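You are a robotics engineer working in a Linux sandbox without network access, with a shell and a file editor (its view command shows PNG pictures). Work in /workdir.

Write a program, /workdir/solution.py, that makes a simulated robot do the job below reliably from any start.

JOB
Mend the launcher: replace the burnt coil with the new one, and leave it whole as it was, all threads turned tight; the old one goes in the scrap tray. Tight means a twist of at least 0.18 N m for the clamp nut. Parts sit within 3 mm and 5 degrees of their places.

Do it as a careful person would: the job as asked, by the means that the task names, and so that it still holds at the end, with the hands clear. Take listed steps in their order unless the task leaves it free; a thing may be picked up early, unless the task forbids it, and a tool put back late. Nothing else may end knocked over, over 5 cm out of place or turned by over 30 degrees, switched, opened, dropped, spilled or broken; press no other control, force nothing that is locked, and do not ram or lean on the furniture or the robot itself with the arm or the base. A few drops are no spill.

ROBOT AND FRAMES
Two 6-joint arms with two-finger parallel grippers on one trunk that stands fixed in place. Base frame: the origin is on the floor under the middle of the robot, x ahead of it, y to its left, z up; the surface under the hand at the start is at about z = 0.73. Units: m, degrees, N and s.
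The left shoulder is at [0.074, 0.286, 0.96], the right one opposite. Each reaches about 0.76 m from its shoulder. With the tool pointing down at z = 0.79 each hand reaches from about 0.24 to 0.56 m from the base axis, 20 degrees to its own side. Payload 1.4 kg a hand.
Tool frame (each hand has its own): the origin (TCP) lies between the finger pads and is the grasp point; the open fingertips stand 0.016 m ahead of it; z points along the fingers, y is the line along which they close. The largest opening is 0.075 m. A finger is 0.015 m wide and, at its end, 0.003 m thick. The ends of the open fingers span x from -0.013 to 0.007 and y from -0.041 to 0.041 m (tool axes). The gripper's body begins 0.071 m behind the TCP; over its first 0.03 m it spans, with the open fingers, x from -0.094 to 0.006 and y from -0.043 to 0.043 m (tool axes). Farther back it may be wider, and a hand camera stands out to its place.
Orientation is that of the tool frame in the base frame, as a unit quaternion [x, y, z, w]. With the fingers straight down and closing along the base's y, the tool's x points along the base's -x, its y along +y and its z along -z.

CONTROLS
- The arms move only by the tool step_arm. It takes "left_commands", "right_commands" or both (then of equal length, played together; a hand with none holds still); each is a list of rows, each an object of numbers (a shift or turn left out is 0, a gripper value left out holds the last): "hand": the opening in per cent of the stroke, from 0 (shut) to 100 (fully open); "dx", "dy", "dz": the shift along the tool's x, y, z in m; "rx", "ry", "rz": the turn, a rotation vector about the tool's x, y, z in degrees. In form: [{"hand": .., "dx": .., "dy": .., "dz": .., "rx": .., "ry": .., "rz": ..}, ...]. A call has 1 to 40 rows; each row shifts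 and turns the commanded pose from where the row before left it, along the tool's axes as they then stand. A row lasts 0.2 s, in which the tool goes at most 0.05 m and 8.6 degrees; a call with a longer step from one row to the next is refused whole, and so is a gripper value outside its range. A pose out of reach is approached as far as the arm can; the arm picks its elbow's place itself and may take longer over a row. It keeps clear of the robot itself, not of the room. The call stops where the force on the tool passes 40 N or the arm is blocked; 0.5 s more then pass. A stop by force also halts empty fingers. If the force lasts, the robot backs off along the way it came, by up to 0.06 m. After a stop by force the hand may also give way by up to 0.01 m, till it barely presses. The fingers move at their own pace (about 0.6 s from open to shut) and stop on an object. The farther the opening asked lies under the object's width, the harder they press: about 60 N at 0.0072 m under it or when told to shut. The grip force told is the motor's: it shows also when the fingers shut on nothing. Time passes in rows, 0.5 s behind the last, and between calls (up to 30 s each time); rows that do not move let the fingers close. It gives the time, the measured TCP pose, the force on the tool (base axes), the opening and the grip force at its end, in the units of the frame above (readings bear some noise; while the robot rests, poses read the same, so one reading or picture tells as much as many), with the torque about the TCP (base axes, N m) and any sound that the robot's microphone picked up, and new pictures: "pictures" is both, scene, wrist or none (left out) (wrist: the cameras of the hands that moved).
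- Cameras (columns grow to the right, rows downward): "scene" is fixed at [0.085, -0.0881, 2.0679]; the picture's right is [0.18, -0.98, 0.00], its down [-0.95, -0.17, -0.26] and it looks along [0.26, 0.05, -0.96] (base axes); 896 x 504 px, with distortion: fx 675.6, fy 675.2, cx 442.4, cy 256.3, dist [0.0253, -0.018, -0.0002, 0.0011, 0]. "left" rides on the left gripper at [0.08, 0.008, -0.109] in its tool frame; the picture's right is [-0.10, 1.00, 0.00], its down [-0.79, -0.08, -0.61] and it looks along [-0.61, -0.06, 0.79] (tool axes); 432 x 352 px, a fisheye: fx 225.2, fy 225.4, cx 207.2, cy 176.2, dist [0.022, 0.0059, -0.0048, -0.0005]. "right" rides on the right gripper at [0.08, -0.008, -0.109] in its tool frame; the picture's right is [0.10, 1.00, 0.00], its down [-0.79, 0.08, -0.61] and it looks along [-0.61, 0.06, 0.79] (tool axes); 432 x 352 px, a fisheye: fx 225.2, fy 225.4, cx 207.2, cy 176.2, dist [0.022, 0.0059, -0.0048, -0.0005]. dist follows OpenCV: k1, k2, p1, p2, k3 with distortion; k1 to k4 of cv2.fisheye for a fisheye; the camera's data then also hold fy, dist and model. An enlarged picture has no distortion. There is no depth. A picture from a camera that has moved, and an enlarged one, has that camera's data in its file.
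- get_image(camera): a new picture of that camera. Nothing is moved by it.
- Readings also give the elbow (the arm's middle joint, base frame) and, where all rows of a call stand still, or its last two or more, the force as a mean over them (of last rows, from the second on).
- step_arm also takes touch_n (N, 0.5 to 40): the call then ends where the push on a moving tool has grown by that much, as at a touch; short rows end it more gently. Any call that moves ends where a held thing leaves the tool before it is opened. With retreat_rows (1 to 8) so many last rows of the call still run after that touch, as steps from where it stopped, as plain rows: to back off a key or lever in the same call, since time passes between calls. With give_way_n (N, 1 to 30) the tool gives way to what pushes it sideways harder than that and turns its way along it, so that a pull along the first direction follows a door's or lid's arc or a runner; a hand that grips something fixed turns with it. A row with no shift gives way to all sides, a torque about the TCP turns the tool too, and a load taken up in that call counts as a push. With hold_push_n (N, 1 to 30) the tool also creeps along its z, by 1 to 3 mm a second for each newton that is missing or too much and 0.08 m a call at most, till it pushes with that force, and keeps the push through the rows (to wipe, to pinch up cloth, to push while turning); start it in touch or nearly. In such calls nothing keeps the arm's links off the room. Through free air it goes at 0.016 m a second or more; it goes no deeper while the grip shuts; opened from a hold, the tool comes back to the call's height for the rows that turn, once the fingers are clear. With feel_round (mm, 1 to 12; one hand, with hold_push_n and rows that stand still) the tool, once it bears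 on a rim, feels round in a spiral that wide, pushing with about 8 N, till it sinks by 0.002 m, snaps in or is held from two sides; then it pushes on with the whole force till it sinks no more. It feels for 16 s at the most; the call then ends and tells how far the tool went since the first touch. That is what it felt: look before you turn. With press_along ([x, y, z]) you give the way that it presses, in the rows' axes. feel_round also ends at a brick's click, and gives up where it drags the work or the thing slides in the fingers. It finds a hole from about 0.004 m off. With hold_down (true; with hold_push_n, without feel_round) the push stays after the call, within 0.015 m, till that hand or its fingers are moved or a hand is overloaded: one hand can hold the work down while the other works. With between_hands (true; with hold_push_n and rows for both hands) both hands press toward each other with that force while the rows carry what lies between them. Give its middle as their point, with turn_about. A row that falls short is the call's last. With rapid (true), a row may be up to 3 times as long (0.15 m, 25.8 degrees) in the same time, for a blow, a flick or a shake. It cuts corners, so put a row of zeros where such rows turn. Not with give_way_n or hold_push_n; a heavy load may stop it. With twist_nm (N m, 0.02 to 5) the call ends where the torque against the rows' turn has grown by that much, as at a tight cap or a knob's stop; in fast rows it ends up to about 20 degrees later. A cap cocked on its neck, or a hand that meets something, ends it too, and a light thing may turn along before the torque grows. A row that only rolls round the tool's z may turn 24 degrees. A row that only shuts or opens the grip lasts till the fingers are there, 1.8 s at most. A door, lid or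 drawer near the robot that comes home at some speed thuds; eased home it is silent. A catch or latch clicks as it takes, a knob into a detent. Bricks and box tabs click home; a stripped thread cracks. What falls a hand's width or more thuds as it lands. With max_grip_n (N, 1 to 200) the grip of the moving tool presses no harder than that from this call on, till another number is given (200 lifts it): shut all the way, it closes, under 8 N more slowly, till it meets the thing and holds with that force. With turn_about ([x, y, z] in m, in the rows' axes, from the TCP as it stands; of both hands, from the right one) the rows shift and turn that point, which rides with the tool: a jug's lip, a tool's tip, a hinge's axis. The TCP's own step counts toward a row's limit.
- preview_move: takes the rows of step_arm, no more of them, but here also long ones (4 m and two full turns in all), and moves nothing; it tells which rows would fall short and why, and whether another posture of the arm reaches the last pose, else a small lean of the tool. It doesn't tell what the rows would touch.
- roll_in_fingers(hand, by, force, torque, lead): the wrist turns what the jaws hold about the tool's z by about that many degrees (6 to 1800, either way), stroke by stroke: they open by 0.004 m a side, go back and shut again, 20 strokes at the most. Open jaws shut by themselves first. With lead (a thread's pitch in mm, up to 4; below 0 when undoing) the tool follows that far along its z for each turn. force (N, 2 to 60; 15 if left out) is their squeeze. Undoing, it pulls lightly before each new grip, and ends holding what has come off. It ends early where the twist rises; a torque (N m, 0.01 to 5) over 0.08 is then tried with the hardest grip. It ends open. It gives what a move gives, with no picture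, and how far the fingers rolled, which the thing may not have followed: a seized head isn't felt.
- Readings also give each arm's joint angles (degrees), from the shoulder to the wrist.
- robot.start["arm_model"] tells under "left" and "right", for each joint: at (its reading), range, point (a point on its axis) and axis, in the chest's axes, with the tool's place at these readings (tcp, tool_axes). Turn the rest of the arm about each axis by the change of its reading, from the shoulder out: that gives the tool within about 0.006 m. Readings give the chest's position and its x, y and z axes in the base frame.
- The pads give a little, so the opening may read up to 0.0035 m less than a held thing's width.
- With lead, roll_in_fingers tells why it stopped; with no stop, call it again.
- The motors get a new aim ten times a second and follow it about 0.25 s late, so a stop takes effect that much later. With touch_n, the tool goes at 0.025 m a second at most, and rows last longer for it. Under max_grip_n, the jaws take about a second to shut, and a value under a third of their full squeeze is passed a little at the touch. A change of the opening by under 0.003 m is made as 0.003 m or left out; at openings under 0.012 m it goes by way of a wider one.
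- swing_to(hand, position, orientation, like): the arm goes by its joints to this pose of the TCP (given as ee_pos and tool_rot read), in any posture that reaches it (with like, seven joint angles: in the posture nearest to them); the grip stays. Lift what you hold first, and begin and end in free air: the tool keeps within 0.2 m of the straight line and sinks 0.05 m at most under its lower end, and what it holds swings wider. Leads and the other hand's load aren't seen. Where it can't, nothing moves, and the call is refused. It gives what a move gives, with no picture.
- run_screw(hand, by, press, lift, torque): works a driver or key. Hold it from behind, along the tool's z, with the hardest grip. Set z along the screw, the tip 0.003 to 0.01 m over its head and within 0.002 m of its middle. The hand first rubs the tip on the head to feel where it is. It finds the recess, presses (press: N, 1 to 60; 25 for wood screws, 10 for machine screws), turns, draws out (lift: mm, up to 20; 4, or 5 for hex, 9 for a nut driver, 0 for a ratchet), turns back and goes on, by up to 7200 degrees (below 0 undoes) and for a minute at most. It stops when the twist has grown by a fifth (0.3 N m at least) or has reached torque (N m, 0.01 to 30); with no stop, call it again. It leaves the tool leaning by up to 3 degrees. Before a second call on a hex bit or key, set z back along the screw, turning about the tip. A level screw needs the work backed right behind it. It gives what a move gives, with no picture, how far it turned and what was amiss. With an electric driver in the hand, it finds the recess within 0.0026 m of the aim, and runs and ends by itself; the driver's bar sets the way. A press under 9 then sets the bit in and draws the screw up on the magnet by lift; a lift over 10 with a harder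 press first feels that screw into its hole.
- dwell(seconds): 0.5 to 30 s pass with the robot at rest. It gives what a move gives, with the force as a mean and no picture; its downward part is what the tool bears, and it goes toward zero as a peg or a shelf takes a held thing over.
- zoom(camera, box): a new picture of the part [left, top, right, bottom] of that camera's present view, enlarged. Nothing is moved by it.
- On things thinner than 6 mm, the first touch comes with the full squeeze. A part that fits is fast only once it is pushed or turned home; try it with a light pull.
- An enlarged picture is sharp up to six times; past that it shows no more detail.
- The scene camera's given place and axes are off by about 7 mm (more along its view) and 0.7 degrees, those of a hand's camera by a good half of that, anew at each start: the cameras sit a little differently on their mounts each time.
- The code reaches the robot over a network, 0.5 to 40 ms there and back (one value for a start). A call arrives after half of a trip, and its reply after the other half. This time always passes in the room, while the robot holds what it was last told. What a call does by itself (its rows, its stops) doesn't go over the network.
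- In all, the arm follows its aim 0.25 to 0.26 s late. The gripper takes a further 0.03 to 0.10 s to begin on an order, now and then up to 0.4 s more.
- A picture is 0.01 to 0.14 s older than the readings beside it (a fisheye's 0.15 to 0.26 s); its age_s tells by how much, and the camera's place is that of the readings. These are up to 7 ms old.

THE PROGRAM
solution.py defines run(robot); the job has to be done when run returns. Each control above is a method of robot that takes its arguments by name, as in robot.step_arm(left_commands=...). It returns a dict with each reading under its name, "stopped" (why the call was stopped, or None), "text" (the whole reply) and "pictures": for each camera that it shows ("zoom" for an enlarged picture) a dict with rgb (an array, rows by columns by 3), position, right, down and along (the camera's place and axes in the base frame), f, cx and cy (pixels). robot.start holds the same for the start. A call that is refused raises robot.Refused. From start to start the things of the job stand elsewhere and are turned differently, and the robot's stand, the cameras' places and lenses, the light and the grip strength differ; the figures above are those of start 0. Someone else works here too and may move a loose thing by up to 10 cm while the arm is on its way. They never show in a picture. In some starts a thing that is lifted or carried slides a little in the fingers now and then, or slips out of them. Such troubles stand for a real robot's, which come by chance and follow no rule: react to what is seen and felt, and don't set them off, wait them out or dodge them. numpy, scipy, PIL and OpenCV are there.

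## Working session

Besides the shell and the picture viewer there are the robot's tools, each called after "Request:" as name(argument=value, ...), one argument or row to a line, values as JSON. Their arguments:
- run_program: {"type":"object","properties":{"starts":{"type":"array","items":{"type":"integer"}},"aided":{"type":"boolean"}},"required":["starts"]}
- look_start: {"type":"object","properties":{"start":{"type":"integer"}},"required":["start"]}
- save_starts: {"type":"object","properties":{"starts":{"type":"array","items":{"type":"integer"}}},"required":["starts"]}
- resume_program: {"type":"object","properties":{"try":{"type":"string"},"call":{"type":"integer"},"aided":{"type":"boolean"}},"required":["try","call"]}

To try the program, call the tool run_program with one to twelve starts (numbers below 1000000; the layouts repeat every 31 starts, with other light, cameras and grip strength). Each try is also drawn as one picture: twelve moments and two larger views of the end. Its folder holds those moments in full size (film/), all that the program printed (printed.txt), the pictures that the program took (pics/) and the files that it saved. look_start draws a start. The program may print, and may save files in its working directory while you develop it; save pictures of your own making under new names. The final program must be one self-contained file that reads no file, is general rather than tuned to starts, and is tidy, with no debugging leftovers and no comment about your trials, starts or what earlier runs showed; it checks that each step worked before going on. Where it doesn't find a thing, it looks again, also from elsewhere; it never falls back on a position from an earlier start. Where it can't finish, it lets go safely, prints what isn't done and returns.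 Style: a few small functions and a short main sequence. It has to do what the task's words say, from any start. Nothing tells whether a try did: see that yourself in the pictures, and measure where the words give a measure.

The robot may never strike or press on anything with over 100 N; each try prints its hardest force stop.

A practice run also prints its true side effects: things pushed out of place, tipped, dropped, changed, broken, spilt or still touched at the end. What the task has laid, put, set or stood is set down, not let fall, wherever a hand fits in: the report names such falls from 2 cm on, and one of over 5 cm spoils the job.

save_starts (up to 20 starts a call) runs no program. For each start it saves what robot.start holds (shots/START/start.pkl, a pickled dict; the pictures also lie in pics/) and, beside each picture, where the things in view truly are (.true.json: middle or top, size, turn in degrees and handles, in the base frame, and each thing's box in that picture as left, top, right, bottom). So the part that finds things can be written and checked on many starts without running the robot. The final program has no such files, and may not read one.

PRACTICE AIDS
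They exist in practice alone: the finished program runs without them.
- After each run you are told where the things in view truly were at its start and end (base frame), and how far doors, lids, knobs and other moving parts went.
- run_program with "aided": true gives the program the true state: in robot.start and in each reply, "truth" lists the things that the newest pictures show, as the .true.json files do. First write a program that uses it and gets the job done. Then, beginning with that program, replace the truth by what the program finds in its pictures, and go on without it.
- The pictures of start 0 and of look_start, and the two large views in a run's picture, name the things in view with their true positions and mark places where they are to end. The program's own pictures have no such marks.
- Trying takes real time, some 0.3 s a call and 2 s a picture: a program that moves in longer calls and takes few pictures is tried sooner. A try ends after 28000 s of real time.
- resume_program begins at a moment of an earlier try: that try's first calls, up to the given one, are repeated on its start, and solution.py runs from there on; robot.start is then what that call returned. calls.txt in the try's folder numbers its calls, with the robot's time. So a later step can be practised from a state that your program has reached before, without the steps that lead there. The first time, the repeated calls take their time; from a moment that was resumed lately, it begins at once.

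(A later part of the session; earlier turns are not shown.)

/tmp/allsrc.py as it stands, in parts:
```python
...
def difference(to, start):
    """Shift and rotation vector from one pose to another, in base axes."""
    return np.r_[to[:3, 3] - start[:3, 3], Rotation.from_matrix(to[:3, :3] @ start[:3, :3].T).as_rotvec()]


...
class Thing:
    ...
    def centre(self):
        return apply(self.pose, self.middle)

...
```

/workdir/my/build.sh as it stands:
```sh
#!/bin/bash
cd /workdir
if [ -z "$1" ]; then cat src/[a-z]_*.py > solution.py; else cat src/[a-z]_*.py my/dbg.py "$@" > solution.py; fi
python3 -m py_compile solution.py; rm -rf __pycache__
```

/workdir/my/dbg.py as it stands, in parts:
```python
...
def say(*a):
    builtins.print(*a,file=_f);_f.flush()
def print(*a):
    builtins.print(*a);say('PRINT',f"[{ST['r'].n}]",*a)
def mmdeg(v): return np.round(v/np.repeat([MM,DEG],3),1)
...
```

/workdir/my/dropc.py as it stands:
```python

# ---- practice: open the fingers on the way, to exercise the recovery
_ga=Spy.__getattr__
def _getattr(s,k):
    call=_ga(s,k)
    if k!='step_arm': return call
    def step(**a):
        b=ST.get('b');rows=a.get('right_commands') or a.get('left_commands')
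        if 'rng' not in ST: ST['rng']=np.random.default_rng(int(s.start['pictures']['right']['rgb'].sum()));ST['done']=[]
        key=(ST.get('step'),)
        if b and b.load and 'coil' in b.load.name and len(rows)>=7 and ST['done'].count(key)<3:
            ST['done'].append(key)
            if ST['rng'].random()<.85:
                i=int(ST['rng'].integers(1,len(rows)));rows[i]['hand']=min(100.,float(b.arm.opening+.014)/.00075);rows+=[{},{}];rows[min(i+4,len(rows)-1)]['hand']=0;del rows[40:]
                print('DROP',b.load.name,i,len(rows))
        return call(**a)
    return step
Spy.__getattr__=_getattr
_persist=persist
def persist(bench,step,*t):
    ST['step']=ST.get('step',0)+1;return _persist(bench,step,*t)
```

View /workdir/my/a.jpg

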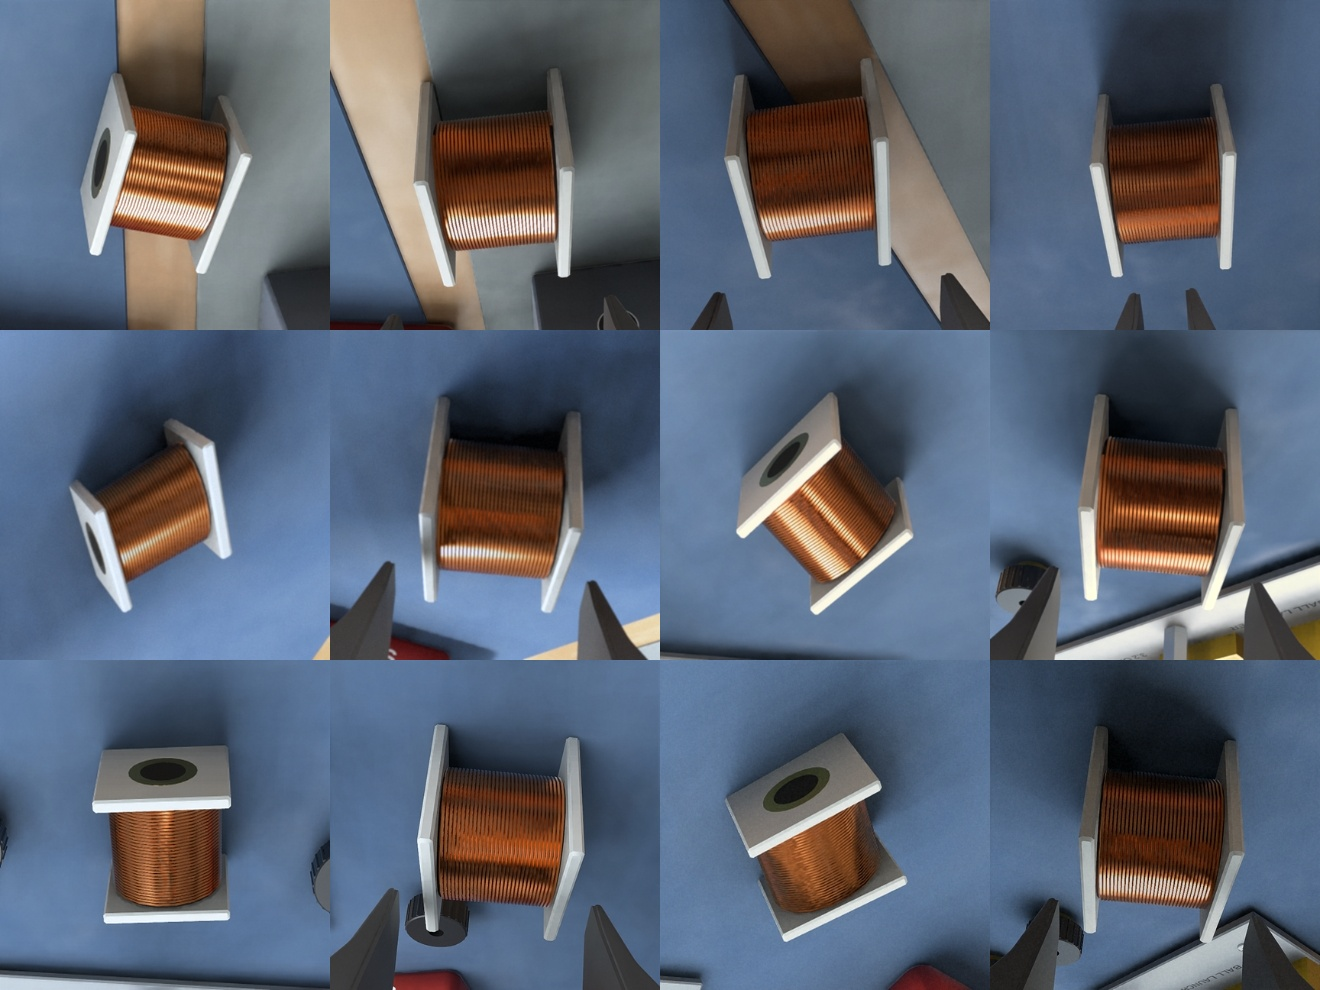

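```bash
cd /workdir; cat > my/redo.py <<'E'

# ---- practice: in starts with the launcher far to the right, no drops but one forced redo
_ic=is_clamped
def is_clamped(bench):
    say('is_clamped',_ic(bench),mmdeg(difference(bench.bridge.pose,bench.bridge.seat.pose)))
    if bench.launcher.centre[1]<-.195 and not ST.get('redo'): ST['redo']=1;print('REDO');return False
    return _ic(bench)
E
sed "s/if b and b.load and 'coil'/if b and b.load and b.launcher.centre[1]>-.195 and 'coil'/" my/dropc.py > /tmp/dropc2.py; my/build.sh /tmp/dropc2.py my/redo.py
```

```text
(no output)
```

Request:
run_program(
  starts=[159,174,181,156,160,164,166,169,171,173],
  aided=true,
)

```text
start 159: the program ran to its end; ended at 2124 s after 1468 calls; force stops 0; side effects: none; picture: runs/031_start159/film.png
truly, at the start (base frame, m): new coil middle [0.423, 0.15, 0.755], turned -139.0 degrees; clamp bridge middle [0.46, -0.02, 0.802], turned -90.0 degrees; clamp nut middle [0.414, -0.02, 0.804], turned -90.0 degrees; clamp nut middle [0.506, -0.02, 0.804], turned -90.0 degrees; burnt coil middle [0.46, -0.02, 0.765], turned -90.0 degrees; scrap tray top [0.281, 0.11, 0.736], turned -142.0 degrees; scrap tray middle [0.281, 0.11, 0.746], turned -142.0 degrees; black bus bar middle [0.44, -0.5, 0.745], turned 89.0 degrees; launcher base middle [0.46, -0.02, 0.768], turned -90.0 degrees; can capacitor middle [0.512, -0.429, 0.767], turned -65.0 degrees; can capacitor middle [0.512, -0.353, 0.767], turned -120.0 degrees; blue plug middle [0.242, 0.399, 0.738], turned 179.0 degrees; red plug middle [0.285, 0.414, 0.738], turned 179.0 degrees; yellow plug middle [0.201, 0.417, 0.738], turned 1.0 degrees; can capacitor middle [0.597, -0.427, 0.767], turned -102.0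 degrees; can capacitor middle [0.598, -0.357, 0.767], turned -50.0 degrees
truly, at the end (base frame, m): 
DROP burnt coil 1 29
Trying again: the burnt coil is not seen in the fingers.
DROP burnt coil 8 29
Trying again: the burnt coil is not seen in the fingers.
DROP burnt coil 14 40
Trying again: the burnt coil is not seen in the fingers.
Trying again: the burnt coil is not where it was.
Trying again: the scrap tray is not where it was.
DROP new coil 7 21
Trying again: the new coil is not seen in the fingers.
DROP new coil 1 26
Trying again: the new coil is not seen in the fingers.
DROP new coil 8 30
Trying again: the new coil is not seen in the fingers.
The launcher is mended.

start 174: the program ran to its end; ended at 1279 s after 874 calls; force stops 0; side effects: none; picture: runs/031_start174/film.png
truly, at the start (base frame, m): new coil middle [0.46, 0.243, 0.755], turned -37.0 degrees; clamp bridge middle [0.46, -0.07, 0.802], turned -90.0 degrees; clamp nut middle [0.414, -0.07, 0.804], turned -90.0 degrees; clamp nut middle [0.506, -0.07, 0.804], turned -90.0 degrees; burnt coil middle [0.46, -0.07, 0.765], turned -90.0 degrees; scrap tray top [0.413, 0.141, 0.736], turned 179.0 degrees; black bus bar middle [0.44, -0.55, 0.745], turned 89.0 degrees; scrap tray middle [0.413, 0.141, 0.746], turned 179.0 degrees; can capacitor middle [0.512, -0.479, 0.767], turned -65.0 degrees; can capacitor middle [0.512, -0.403, 0.767], turned -120.0 degrees; blue plug middle [0.242, 0.349, 0.738], turned 179.0 degrees; red plug middle [0.285, 0.364, 0.738], turned 179.0 degrees; yellow plug middle [0.201, 0.367, 0.738], turned 1.0 degrees; can capacitor middle [0.597, -0.477, 0.767], turned -102.0 degrees; can capacitor middle [0.598, -0.407, 0.767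], turned -50.0 degrees; launcher base middle [0.46, -0.07, 0.768], turned -90.0 degrees
truly, at the end (base frame, m): new coil middle [0.456, -0.067, 0.777], turned -136.0 degrees; clamp bridge middle [0.398, -0.251, 0.745], turned -87.0 degrees; clamp nut middle [0.34, -0.104, 0.741], turned -135.0 degrees; clamp nut middle [0.342, -0.168, 0.741], turned -31.0 degrees; burnt coil middle [0.404, 0.163, 0.759], turned -43.0 degrees; scrap tray top [0.408, 0.162, 0.736], turned 178.0 degrees; yellow plug middle [0.201, 0.367, 0.738], turned 1.0 degrees; blue plug middle [0.242, 0.349, 0.738], turned 179.0 degrees; red plug middle [0.285, 0.364, 0.738], turned 179.0 degrees; black plug middle [0.33, 0.509, 0.738], turned 1.0 degrees; black bus bar middle [0.44, -0.55, 0.745], turned 89.0 degrees; can capacitor middle [0.512, -0.403, 0.767], turned -120.0 degrees; can capacitor middle [0.512, -0.479, 0.767], turned -65.0 degrees; scrap tray middle [0.408, 0.162, 0.746], turned 178.0 degrees; can capacitor middle [0.598, -0.407, 0.767], turned -50.0 degrees; can capacitor middle [0.597, -0.477, 0.767], turned -102.0 degrees
DROP burnt coil 12 22
Trying again: the burnt coil is not seen in the fingers.
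DROP burnt coil 4 21
Trying again: the burnt coil is not seen in the fingers.
Trying again: the burnt coil can no longer be gripped as planned.
Trying again: the scrap tray is not where it was.
Trying again: the scrap tray is not where it was.
DROP new coil 2 25
Trying again: the new coil is not seen in the fingers.
DROP new coil 18 26
Trying again: the new coil is not seen in the fingers.
DROP new coil 3 9
Trying again: the new coil is not seen in the fingers.
Trying again: the new coil can no longer be gripped as planned.
Trying again: the new coil can no longer be gripped as planned.
Trying again: the new coil can no longer be gripped as planned.
Trying again: the new coil can no longer be gripped as planned.
Trying again: the new coil can no longer be gripped as planned.
Trying again: the new coil can no longer be gripped as planned.
Trying again: the new coil can no longer be gripped as planned.
Trying again: the new coil can no longer be gripped as planned.
Trying again: the new coil can no longer be gripped as planned.
Stopped: it failed twelve times. Not done: seat the new coil; put the clamp bridge back; screw on the far clamp nut; screw on the near clamp nut; tighten the near clamp nut; tighten the far clamp nut; look the launcher over.

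start 181: the program ran to its end; ended at 1808 s after 1270 calls; force stops 0; side effects: none; picture: runs/031_start181/film.png
truly, at the start (base frame, m): new coil middle [0.38, 0.125, 0.755], turned -19.0 degrees; clamp bridge middle [0.46, -0.12, 0.802], turned -90.0 degrees; clamp nut middle [0.414, -0.12, 0.804], turned -90.0 degrees; clamp nut middle [0.506, -0.12, 0.804], turned -90.0 degrees; burnt coil middle [0.46, -0.12, 0.765], turned -90.0 degrees; scrap tray top [0.281, -0.021, 0.736], turned -96.0 degrees; scrap tray middle [0.281, -0.021, 0.746], turned -96.0 degrees; launcher base middle [0.46, -0.12, 0.768], turned -90.0 degrees; blue plug middle [0.242, 0.299, 0.738], turned 179.0 degrees; red plug middle [0.285, 0.314, 0.738], turned 179.0 degrees; yellow plug middle [0.201, 0.317, 0.738], turned 1.0 degrees; can capacitor middle [0.512, -0.453, 0.767], turned -120.0 degrees; can capacitor middle [0.512, -0.529, 0.767], turned -65.0 degrees; can capacitor middle [0.598, -0.457, 0.767], turned -50.0 degrees; leaflet middle [0.7, -0.17, 0.863], turned -90.0 degrees; black bus bar middle [0.44, -0.6, 0.745], turned 89.0 degrees
truly, at the end (base frame, m): new coil middle [0.46, -0.12, 0.765], turned -90.0 degrees; clamp bridge middle [0.461, -0.12, 0.802], turned -90.0 degrees; clamp nut middle [0.414, -0.12, 0.804], turned -88.0 degrees; clamp nut middle [0.506, -0.12, 0.804], turned -58.0 degrees; burnt coil middle [0.279, -0.021, 0.759], turned -63.0 degrees; scrap tray top [0.273, -0.02, 0.736], turned -96.0 degrees; yellow plug middle [0.201, 0.317, 0.738], turned 1.0 degrees; black plug middle [0.33, 0.459, 0.738], turned 1.0 degrees; red plug middle [0.285, 0.314, 0.738], turned 179.0 degrees; blue plug middle [0.242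, 0.299, 0.738], turned 179.0 degrees; can capacitor middle [0.512, -0.453, 0.767], turned -120.0 degrees; black bus bar middle [0.44, -0.6, 0.745], turned 89.0 degrees; can capacitor middle [0.512, -0.529, 0.767], turned -65.0 degrees; can capacitor middle [0.598, -0.457, 0.767], turned -50.0 degrees; can capacitor middle [0.597, -0.527, 0.767], turned -102.0 degrees; launcher base middle [0.46, -0.12, 0.768], turned -90.0 degrees
DROP burnt coil 9 29
Trying again: the burnt coil is not seen in the fingers.
DROP burnt coil 11 21
Trying again: the burnt coil is not seen in the fingers.
DROP burnt coil 9 23
Trying again: the burnt coil is not seen in the fingers.
DROP new coil 14 21
Trying again: the new coil is not seen in the fingers.
DROP new coil 15 20
Trying again: the new coil is not seen in the fingers.
DROP new coil 16 21
Trying again: the new coil is not seen in the fingers.
The launcher is mended.

start 156: the program ran to its end; ended at 2096 s after 1395 calls; force stops 0; side effects: none; picture: runs/031_start156/film.png
truly, at the start (base frame, m): new coil middle [0.381, 0.135, 0.755], turned 156.0 degrees; clamp bridge middle [0.51, -0.07, 0.802], turned -90.0 degrees; clamp nut middle [0.464, -0.07, 0.804], turned -90.0 degrees; clamp nut middle [0.556, -0.07, 0.804], turned -90.0 degrees; burnt coil middle [0.51, -0.07, 0.765], turned -90.0 degrees; scrap tray top [0.326, 0.023, 0.736], turned -174.0 degrees; scrap tray middle [0.326, 0.023, 0.746], turned -174.0 degrees; launcher base middle [0.51, -0.07, 0.768], turned -90.0 degrees; blue plug middle [0.292, 0.349, 0.738], turned 179.0 degrees; red plug middle [0.335, 0.364, 0.738], turned 179.0 degrees; yellow plug middle [0.251, 0.367, 0.738], turned 1.0 degrees
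truly, at the end (base frame, m): new coil middle [0.51, -0.07, 0.765], turned -90.0 degrees; clamp bridge middle [0.51, -0.07, 0.802], turned -90.0 degrees; clamp nut middle [0.464, -0.07, 0.804], turned 7.0 degrees; clamp nut middle [0.556, -0.07, 0.804], turned -180.0 degrees; burnt coil middle [0.325, 0.022, 0.759], turned -74.0 degrees; scrap tray top [0.322, 0.018, 0.736], turned -177.0 degrees; yellow plug middle [0.251, 0.367, 0.738], turned 1.0 degrees; blue plug middle [0.292, 0.349, 0.738], turned 179.0 degrees; red plug middle [0.335, 0.364, 0.738], turned 179.0 degrees; black plug middle [0.38, 0.509, 0.738], turned 1.0 degrees; black bus bar middle [0.49, -0.55, 0.745], turned 89.0 degrees; can capacitor middle [0.562, -0.403, 0.767], turned -120.0 degrees; can capacitor middle [0.562, -0.479, 0.767], turned -65.0 degrees
DROP burnt coil 4 21
Trying again: the burnt coil is not seen in the fingers.
DROP burnt coil 11 20
Trying again: the burnt coil is not seen in the fingers.
DROP burnt coil 27 40
Trying again: the burnt coil is not seen in the fingers.
DROP new coil 2 20
Trying again: the new coil is not seen in the fingers.
DROP new coil 4 17
Trying again: the new coil is not seen in the fingers.
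DROP new coil 6 22
Trying again: the new coil is not seen in the fingers.
The launcher is mended.

start 160: the program ran to its end; ended at 3327 s after 1916 calls; force stops 0; side effects: none; picture: runs/031_start160/film.png
truly, at the start (base frame, m): new coil middle [0.407, -0.228, 0.755], turned -103.0 degrees; clamp bridge middle [0.56, -0.22, 0.802], turned -90.0 degrees; clamp nut middle [0.514, -0.22, 0.804], turned -90.0 degrees; clamp nut middle [0.606, -0.22, 0.804], turned -90.0 degrees; burnt coil middle [0.56, -0.22, 0.765], turned -90.0 degrees; scrap tray top [0.513, 0.073, 0.736], turned -123.0 degrees; blue plug middle [0.342, 0.199, 0.738], turned 179.0 degrees; yellow plug middle [0.301, 0.217, 0.738], turned 1.0 degrees; red plug middle [0.385, 0.214, 0.738], turned 179.0 degrees; scrap tray middle [0.513, 0.073, 0.746], turned -123.0 degrees; launcher base middle [0.56, -0.22, 0.768], turned -90.0 degrees; black plug middle [0.43, 0.359, 0.738], turned 1.0 degrees
truly, at the end (base frame, m): new coil middle [0.56, -0.221, 0.765], turned -91.0 degrees; clamp bridge middle [0.56, -0.22, 0.802], turned -91.0 degrees; clamp nut middle [0.513, -0.22, 0.804], turned -129.0 degrees; clamp nut middle [0.605, -0.221, 0.804], turned -148.0 degrees; burnt coil middle [0.517, 0.076, 0.759], turned -70.0 degrees; scrap tray top [0.513, 0.073, 0.736], turned -123.0 degrees; black plug middle [0.43, 0.359, 0.738], turned 1.0 degrees; yellow plug middle [0.301, 0.217, 0.738], turned 1.0 degrees; blue plug middle [0.342, 0.199, 0.738], turned 179.0 degrees; red plug middle [0.385, 0.214, 0.738], turned 179.0 degrees; launcher base middle [0.559, -0.22, 0.768], turned -91.0 degrees
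REDO
The launcher is mended.

start 164: the program ran to its end; ended at 1877 s after 1307 calls; force stops 0; side effects: none; picture: runs/031_start164/film.png
truly, at the start (base frame, m): new coil middle [0.326, -0.029, 0.755], turned 60.0 degrees; clamp bridge middle [0.46, -0.17, 0.802], turned -90.0 degrees; clamp nut middle [0.414, -0.17, 0.804], turned -90.0 degrees; clamp nut middle [0.506, -0.17, 0.804], turned -90.0 degrees; burnt coil middle [0.46, -0.17, 0.765], turned -90.0 degrees; scrap tray top [0.439, 0.069, 0.736], turned -78.0 degrees; launcher base middle [0.46, -0.17, 0.768], turned -90.0 degrees; scrap tray middle [0.439, 0.069, 0.746], turned -78.0 degrees; blue plug middle [0.242, 0.249, 0.738], turned 179.0 degrees; red plug middle [0.285, 0.264, 0.738], turned 179.0 degrees; yellow plug middle [0.201, 0.267, 0.738], turned 1.0 degrees; can capacitor middle [0.512, -0.503, 0.767], turned -120.0 degrees; can capacitor middle [0.598, -0.507, 0.767], turned -50.0 degrees; can capacitor middle [0.512, -0.579, 0.767], turned -65.0 degrees; black plug middle [0.33, 0.409, 0.738], turned 1.0 degrees; black bus bar middle [0.44, -0.65, 0.745], turned 89.0 degrees
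truly, at the end (base frame, m): new coil middle [0.46, -0.17, 0.765], turned -90.0 degrees; clamp bridge middle [0.46, -0.171, 0.802], turned -90.0 degrees; clamp nut middle [0.414, -0.17, 0.804], turned 145.0 degrees; clamp nut middle [0.506, -0.17, 0.804], turned 30.0 degrees; burnt coil middle [0.431, 0.069, 0.759], turned 109.0 degrees; scrap tray top [0.439, 0.07, 0.736], turned -78.0 degrees; black plug middle [0.33, 0.409, 0.738], turned 1.0 degrees; red plug middle [0.285, 0.264, 0.738], turned 179.0 degrees; yellow plug middle [0.201, 0.267, 0.738], turned 1.0 degrees; blue plug middle [0.242, 0.249, 0.738], turned 179.0 degrees; can capacitor middle [0.512, -0.503, 0.767], turned -120.0 degrees; black bus bar middle [0.44, -0.65, 0.745], turned 89.0 degrees; can capacitor middle [0.512, -0.579, 0.767], turned -65.0 degrees; launcher base middle [0.46, -0.17, 0.768], turned -90.0 degrees; can capacitor middle [0.598, -0.507, 0.767], turned -50.0 degrees; can capacitor middle [0.597, -0.577, 0.767], turned -102.0 degrees
DROP burnt coil 13 22
Trying again: the burnt coil is not seen in the fingers.
DROP burnt coil 36 39
Trying again: the burnt coil is not seen in the fingers.
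DROP burnt coil 12 32
Trying again: the burnt coil is not seen in the fingers.
DROP new coil 2 16
Trying again: the new coil is not seen in the fingers.
DROP new coil 2 17
Trying again: the new coil is not seen in the fingers.
DROP new coil 12 17
Trying again: the new coil is not seen in the fingers.
The launcher is mended.

start 166: the program ran to its end; ended at 2924 s after 1784 calls; force stops 0; side effects: none; picture: runs/031_start166/film.png
truly, at the start (base frame, m): new coil middle [0.358, -0.097, 0.755], turned -129.0 degrees; clamp bridge middle [0.51, -0.22, 0.802], turned -90.0 degrees; clamp nut middle [0.464, -0.22, 0.804], turned -90.0 degrees; clamp nut middle [0.556, -0.22, 0.804], turned -90.0 degrees; burnt coil middle [0.51, -0.22, 0.765], turned -90.0 degrees; scrap tray top [0.529, -0.013, 0.736], turned -68.0 degrees; blue plug middle [0.292, 0.199, 0.738], turned 179.0 degrees; yellow plug middle [0.251, 0.217, 0.738], turned 1.0 degrees; red plug middle [0.335, 0.214, 0.738], turned 179.0 degrees; launcher base middle [0.51, -0.22, 0.768], turned -90.0 degrees; scrap tray middle [0.529, -0.013, 0.746], turned -68.0 degrees; black plug middle [0.38, 0.359, 0.738], turned 1.0 degrees; can capacitor middle [0.562, -0.553, 0.767], turned -120.0 degrees
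truly, at the end (base frame, m): new coil middle [0.51, -0.22, 0.765], turned -90.0 degrees; clamp bridge middle [0.511, -0.22, 0.802], turned -90.0 degrees; clamp nut middle [0.464, -0.22, 0.804], turned -125.0 degrees; clamp nut middle [0.556, -0.22, 0.804], turned 119.0 degrees; burnt coil middle [0.53, -0.01, 0.759], turned -68.0 degrees; scrap tray top [0.529, -0.012, 0.736], turned -68.0 degrees; black plug middle [0.38, 0.359, 0.738], turned 1.0 degrees; yellow plug middle [0.251, 0.217, 0.738], turned 1.0 degrees; red plug middle [0.335, 0.214, 0.738], turned 179.0 degrees; blue plug middle [0.292, 0.199, 0.738], turned 179.0 degrees; can capacitor middle [0.562, -0.553, 0.767], turned -120.0 degrees; launcher base middle [0.51, -0.22, 0.768], turned -90.0 degrees; black bus bar middle [0.49, -0.7, 0.745], turned 89.0 degrees; can capacitor middle [0.562, -0.629, 0.767], turned -65.0 degrees
REDO
The launcher is mended.

start 169: the program ran to its end; ended at 1837 s after 1272 calls; force stops 0; side effects: none; picture: runs/031_start169/film.png
truly, at the start (base frame, m): new coil middle [0.331, 0.08, 0.755], turned 130.0 degrees; clamp bridge middle [0.46, -0.12, 0.802], turned -90.0 degrees; clamp nut middle [0.414, -0.12, 0.804], turned -90.0 degrees; clamp nut middle [0.506, -0.12, 0.804], turned -90.0 degrees; burnt coil middle [0.46, -0.12, 0.765], turned -90.0 degrees; scrap tray top [0.526, 0.129, 0.736], turned -75.0 degrees; launcher base middle [0.46, -0.12, 0.768], turned -90.0 degrees; blue plug middle [0.242, 0.299, 0.738], turned 179.0 degrees; red plug middle [0.285, 0.314, 0.738], turned 179.0 degrees; scrap tray middle [0.526, 0.129, 0.746], turned -75.0 degrees; yellow plug middle [0.201, 0.317, 0.738], turned 1.0 degrees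; can capacitor middle [0.512, -0.453, 0.767], turned -120.0 degrees; can capacitor middle [0.598, -0.457, 0.767], turned -50.0 degrees; can capacitor middle [0.512, -0.529, 0.767], turned -65.0 degrees; leaflet middle [0.726, -0.15, 0.863], turned -89.0 degrees; black bus bar middle [0.44, -0.6, 0.745], turned 89.0 degrees
truly, at the end (base frame, m): new coil middle [0.46, -0.12, 0.765], turned 90.0 degrees; clamp bridge middle [0.461, -0.12, 0.802], turned -90.0 degrees; clamp nut middle [0.414, -0.12, 0.804], turned 77.0 degrees; clamp nut middle [0.506, -0.12, 0.804], turned -30.0 degrees; burnt coil middle [0.533, 0.139, 0.759], turned -44.0 degrees; scrap tray top [0.526, 0.132, 0.736], turned -75.0 degrees; black plug middle [0.33, 0.459, 0.738], turned 1.0 degrees; red plug middle [0.285, 0.314, 0.738], turned 179.0 degrees; yellow plug middle [0.201, 0.317, 0.738], turned 1.0 degrees; blue plug middle [0.242, 0.299, 0.738], turned 179.0 degrees; can capacitor middle [0.512, -0.453, 0.767], turned -120.0 degrees; black bus bar middle [0.44, -0.6, 0.745], turned 89.0 degrees; can capacitor middle [0.512, -0.529, 0.767], turned -65.0 degrees; can capacitor middle [0.598, -0.457, 0.767], turned -50.0 degrees; can capacitor middle [0.597, -0.527, 0.767], turned -102.0 degrees; launcher base middle [0.46, -0.12, 0.768], turned -90.0 degrees
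DROP burnt coil 18 31
Trying again: the burnt coil is not seen in the fingers.
DROP burnt coil 6 17
Trying again: the burnt coil is not seen in the fingers.
DROP new coil 5 17
Trying again: the new coil is not seen in the fingers.
DROP new coil 12 16
Trying again: the new coil is not seen in the fingers.
DROP new coil 6 21
Trying again: the new coil is not seen in the fingers.
The launcher is mended.

start 171: the program ran to its end; ended at 1766 s after 1202 calls; force stops 0; side effects: none; picture: runs/031_start171/film.png
truly, at the start (base frame, m): new coil middle [0.301, -0.006, 0.755], turned 157.0 degrees; clamp bridge middle [0.46, -0.12, 0.802], turned -90.0 degrees; clamp nut middle [0.414, -0.12, 0.804], turned -90.0 degrees; clamp nut middle [0.506, -0.12, 0.804], turned -90.0 degrees; burnt coil middle [0.46, -0.12, 0.765], turned -90.0 degrees; scrap tray top [0.527, 0.116, 0.736], turned -66.0 degrees; launcher base middle [0.46, -0.12, 0.768], turned -90.0 degrees; blue plug middle [0.242, 0.299, 0.738], turned 179.0 degrees; red plug middle [0.285, 0.314, 0.738], turned 179.0 degrees; scrap tray middle [0.527, 0.116, 0.746], turned -66.0 degrees; yellow plug middle [0.201, 0.317, 0.738], turned 1.0 degrees; can capacitor middle [0.512, -0.453, 0.767], turned -120.0 degrees; can capacitor middle [0.512, -0.529, 0.767], turned -65.0 degrees; can capacitor middle [0.598, -0.457, 0.767], turned -50.0 degrees; black bus bar middle [0.44, -0.6, 0.745], turned 89.0 degrees
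truly, at the end (base frame, m): new coil middle [0.46, -0.12, 0.765], turned -90.0 degrees; clamp bridge middle [0.461, -0.12, 0.802], turned -90.0 degrees; clamp nut middle [0.414, -0.12, 0.804], turned 71.0 degrees; clamp nut middle [0.506, -0.12, 0.804], turned 120.0 degrees; burnt coil middle [0.527, 0.122, 0.759], turned -45.0 degrees; scrap tray top [0.522, 0.114, 0.736], turned -66.0 degrees; black plug middle [0.33, 0.459, 0.738], turned 1.0 degrees; red plug middle [0.285, 0.314, 0.738], turned 179.0 degrees; yellow plug middle [0.201, 0.317, 0.738], turned 1.0 degrees; blue plug middle [0.242, 0.299, 0.738], turned 179.0 degrees; can capacitor middle [0.512, -0.453, 0.767], turned -120.0 degrees; black bus bar middle [0.44, -0.6, 0.745], turned 89.0 degrees; can capacitor middle [0.512, -0.529, 0.767], turned -65.0 degrees; can capacitor middle [0.598, -0.457, 0.767], turned -50.0 degrees; can capacitor middle [0.597, -0.527, 0.767], turned -102.0 degrees; launcher base middle [0.46, -0.12, 0.768], turned -90.0 degrees
DROP burnt coil 1 30
Trying again: the burnt coil is not seen in the fingers.
DROP burnt coil 15 21
Trying again: the burnt coil is not seen in the fingers.
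DROP new coil 7 18
Trying again: the new coil is not seen in the fingers.
DROP new coil 9 15
Trying again: the new coil is not seen in the fingers.
DROP new coil 13 16
Trying again: the new coil is not seen in the fingers.
The launcher is mended.

start 173: the program ran to its end; ended at 2963 s after 1809 calls; force stops 0; side effects: none; picture: runs/031_start173/film.png
truly, at the start (base frame, m): new coil middle [0.297, -0.163, 0.755], turned -17.0 degrees; clamp bridge middle [0.46, -0.22, 0.802], turned -90.0 degrees; clamp nut middle [0.414, -0.22, 0.804], turned -90.0 degrees; clamp nut middle [0.506, -0.22, 0.804], turned -90.0 degrees; burnt coil middle [0.46, -0.22, 0.765], turned -90.0 degrees; scrap tray top [0.377, -0.019, 0.736], turned -98.0 degrees; scrap tray middle [0.377, -0.019, 0.746], turned -98.0 degrees; blue plug middle [0.242, 0.199, 0.738], turned 179.0 degrees; red plug middle [0.285, 0.214, 0.738], turned 179.0 degrees; launcher base middle [0.46, -0.22, 0.768], turned -90.0 degrees; yellow plug middle [0.201, 0.217, 0.738], turned 1.0 degrees; can capacitor middle [0.512, -0.553, 0.767], turned -120.0 degrees; black plug middle [0.33, 0.359, 0.738], turned 1.0 degrees; can capacitor middle [0.512, -0.629, 0.767], turned -65.0 degrees; can capacitor middle [0.598, -0.557, 0.767], turned -50.0 degrees
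truly, at the end (base frame, m): new coil middle [0.461, -0.22, 0.765], turned -90.0 degrees; clamp bridge middle [0.461, -0.22, 0.802], turned -90.0 degrees; clamp nut middle [0.415, -0.22, 0.804], turned -67.0 degrees; clamp nut middle [0.507, -0.22, 0.804], turned 61.0 degrees; burnt coil middle [0.379, -0.019, 0.759], turned -72.0 degrees; scrap tray top [0.377, -0.019, 0.736], turned -98.0 degrees; black plug middle [0.33, 0.359, 0.738], turned 1.0 degrees; red plug middle [0.285, 0.214, 0.738], turned 179.0 degrees; yellow plug middle [0.201, 0.217, 0.738], turned 1.0 degrees; blue plug middle [0.242, 0.199, 0.738], turned 179.0 degrees; can capacitor middle [0.512, -0.553, 0.767], turned -120.0 degrees; launcher base middle [0.461, -0.22, 0.768], turned -90.0 degrees; can capacitor middle [0.512, -0.629, 0.767], turned -65.0 degrees; black bus bar middle [0.44, -0.7, 0.745], turned 89.0 degrees; can capacitor middle [0.598, -0.557, 0.767], turned -50.0 degrees
REDO
The launcher is mended.
```

```bash
cd /workdir; ls; wc -l src/*.py; awk 'length>120 {print FILENAME": "FNR}' src/*.py
```

```text
my
old
pics
runs
shots
solution.py
src
start0
  493 src/a_vision.py
  110 src/b_models.py
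  259 src/c_arm.py
  192 src/d_bench.py
  375 src/e_handling.py
  127 src/f_job.py
 1556 total
src/c_arm.py: 163
src/c_arm.py: 209
src/d_bench.py: 182
```

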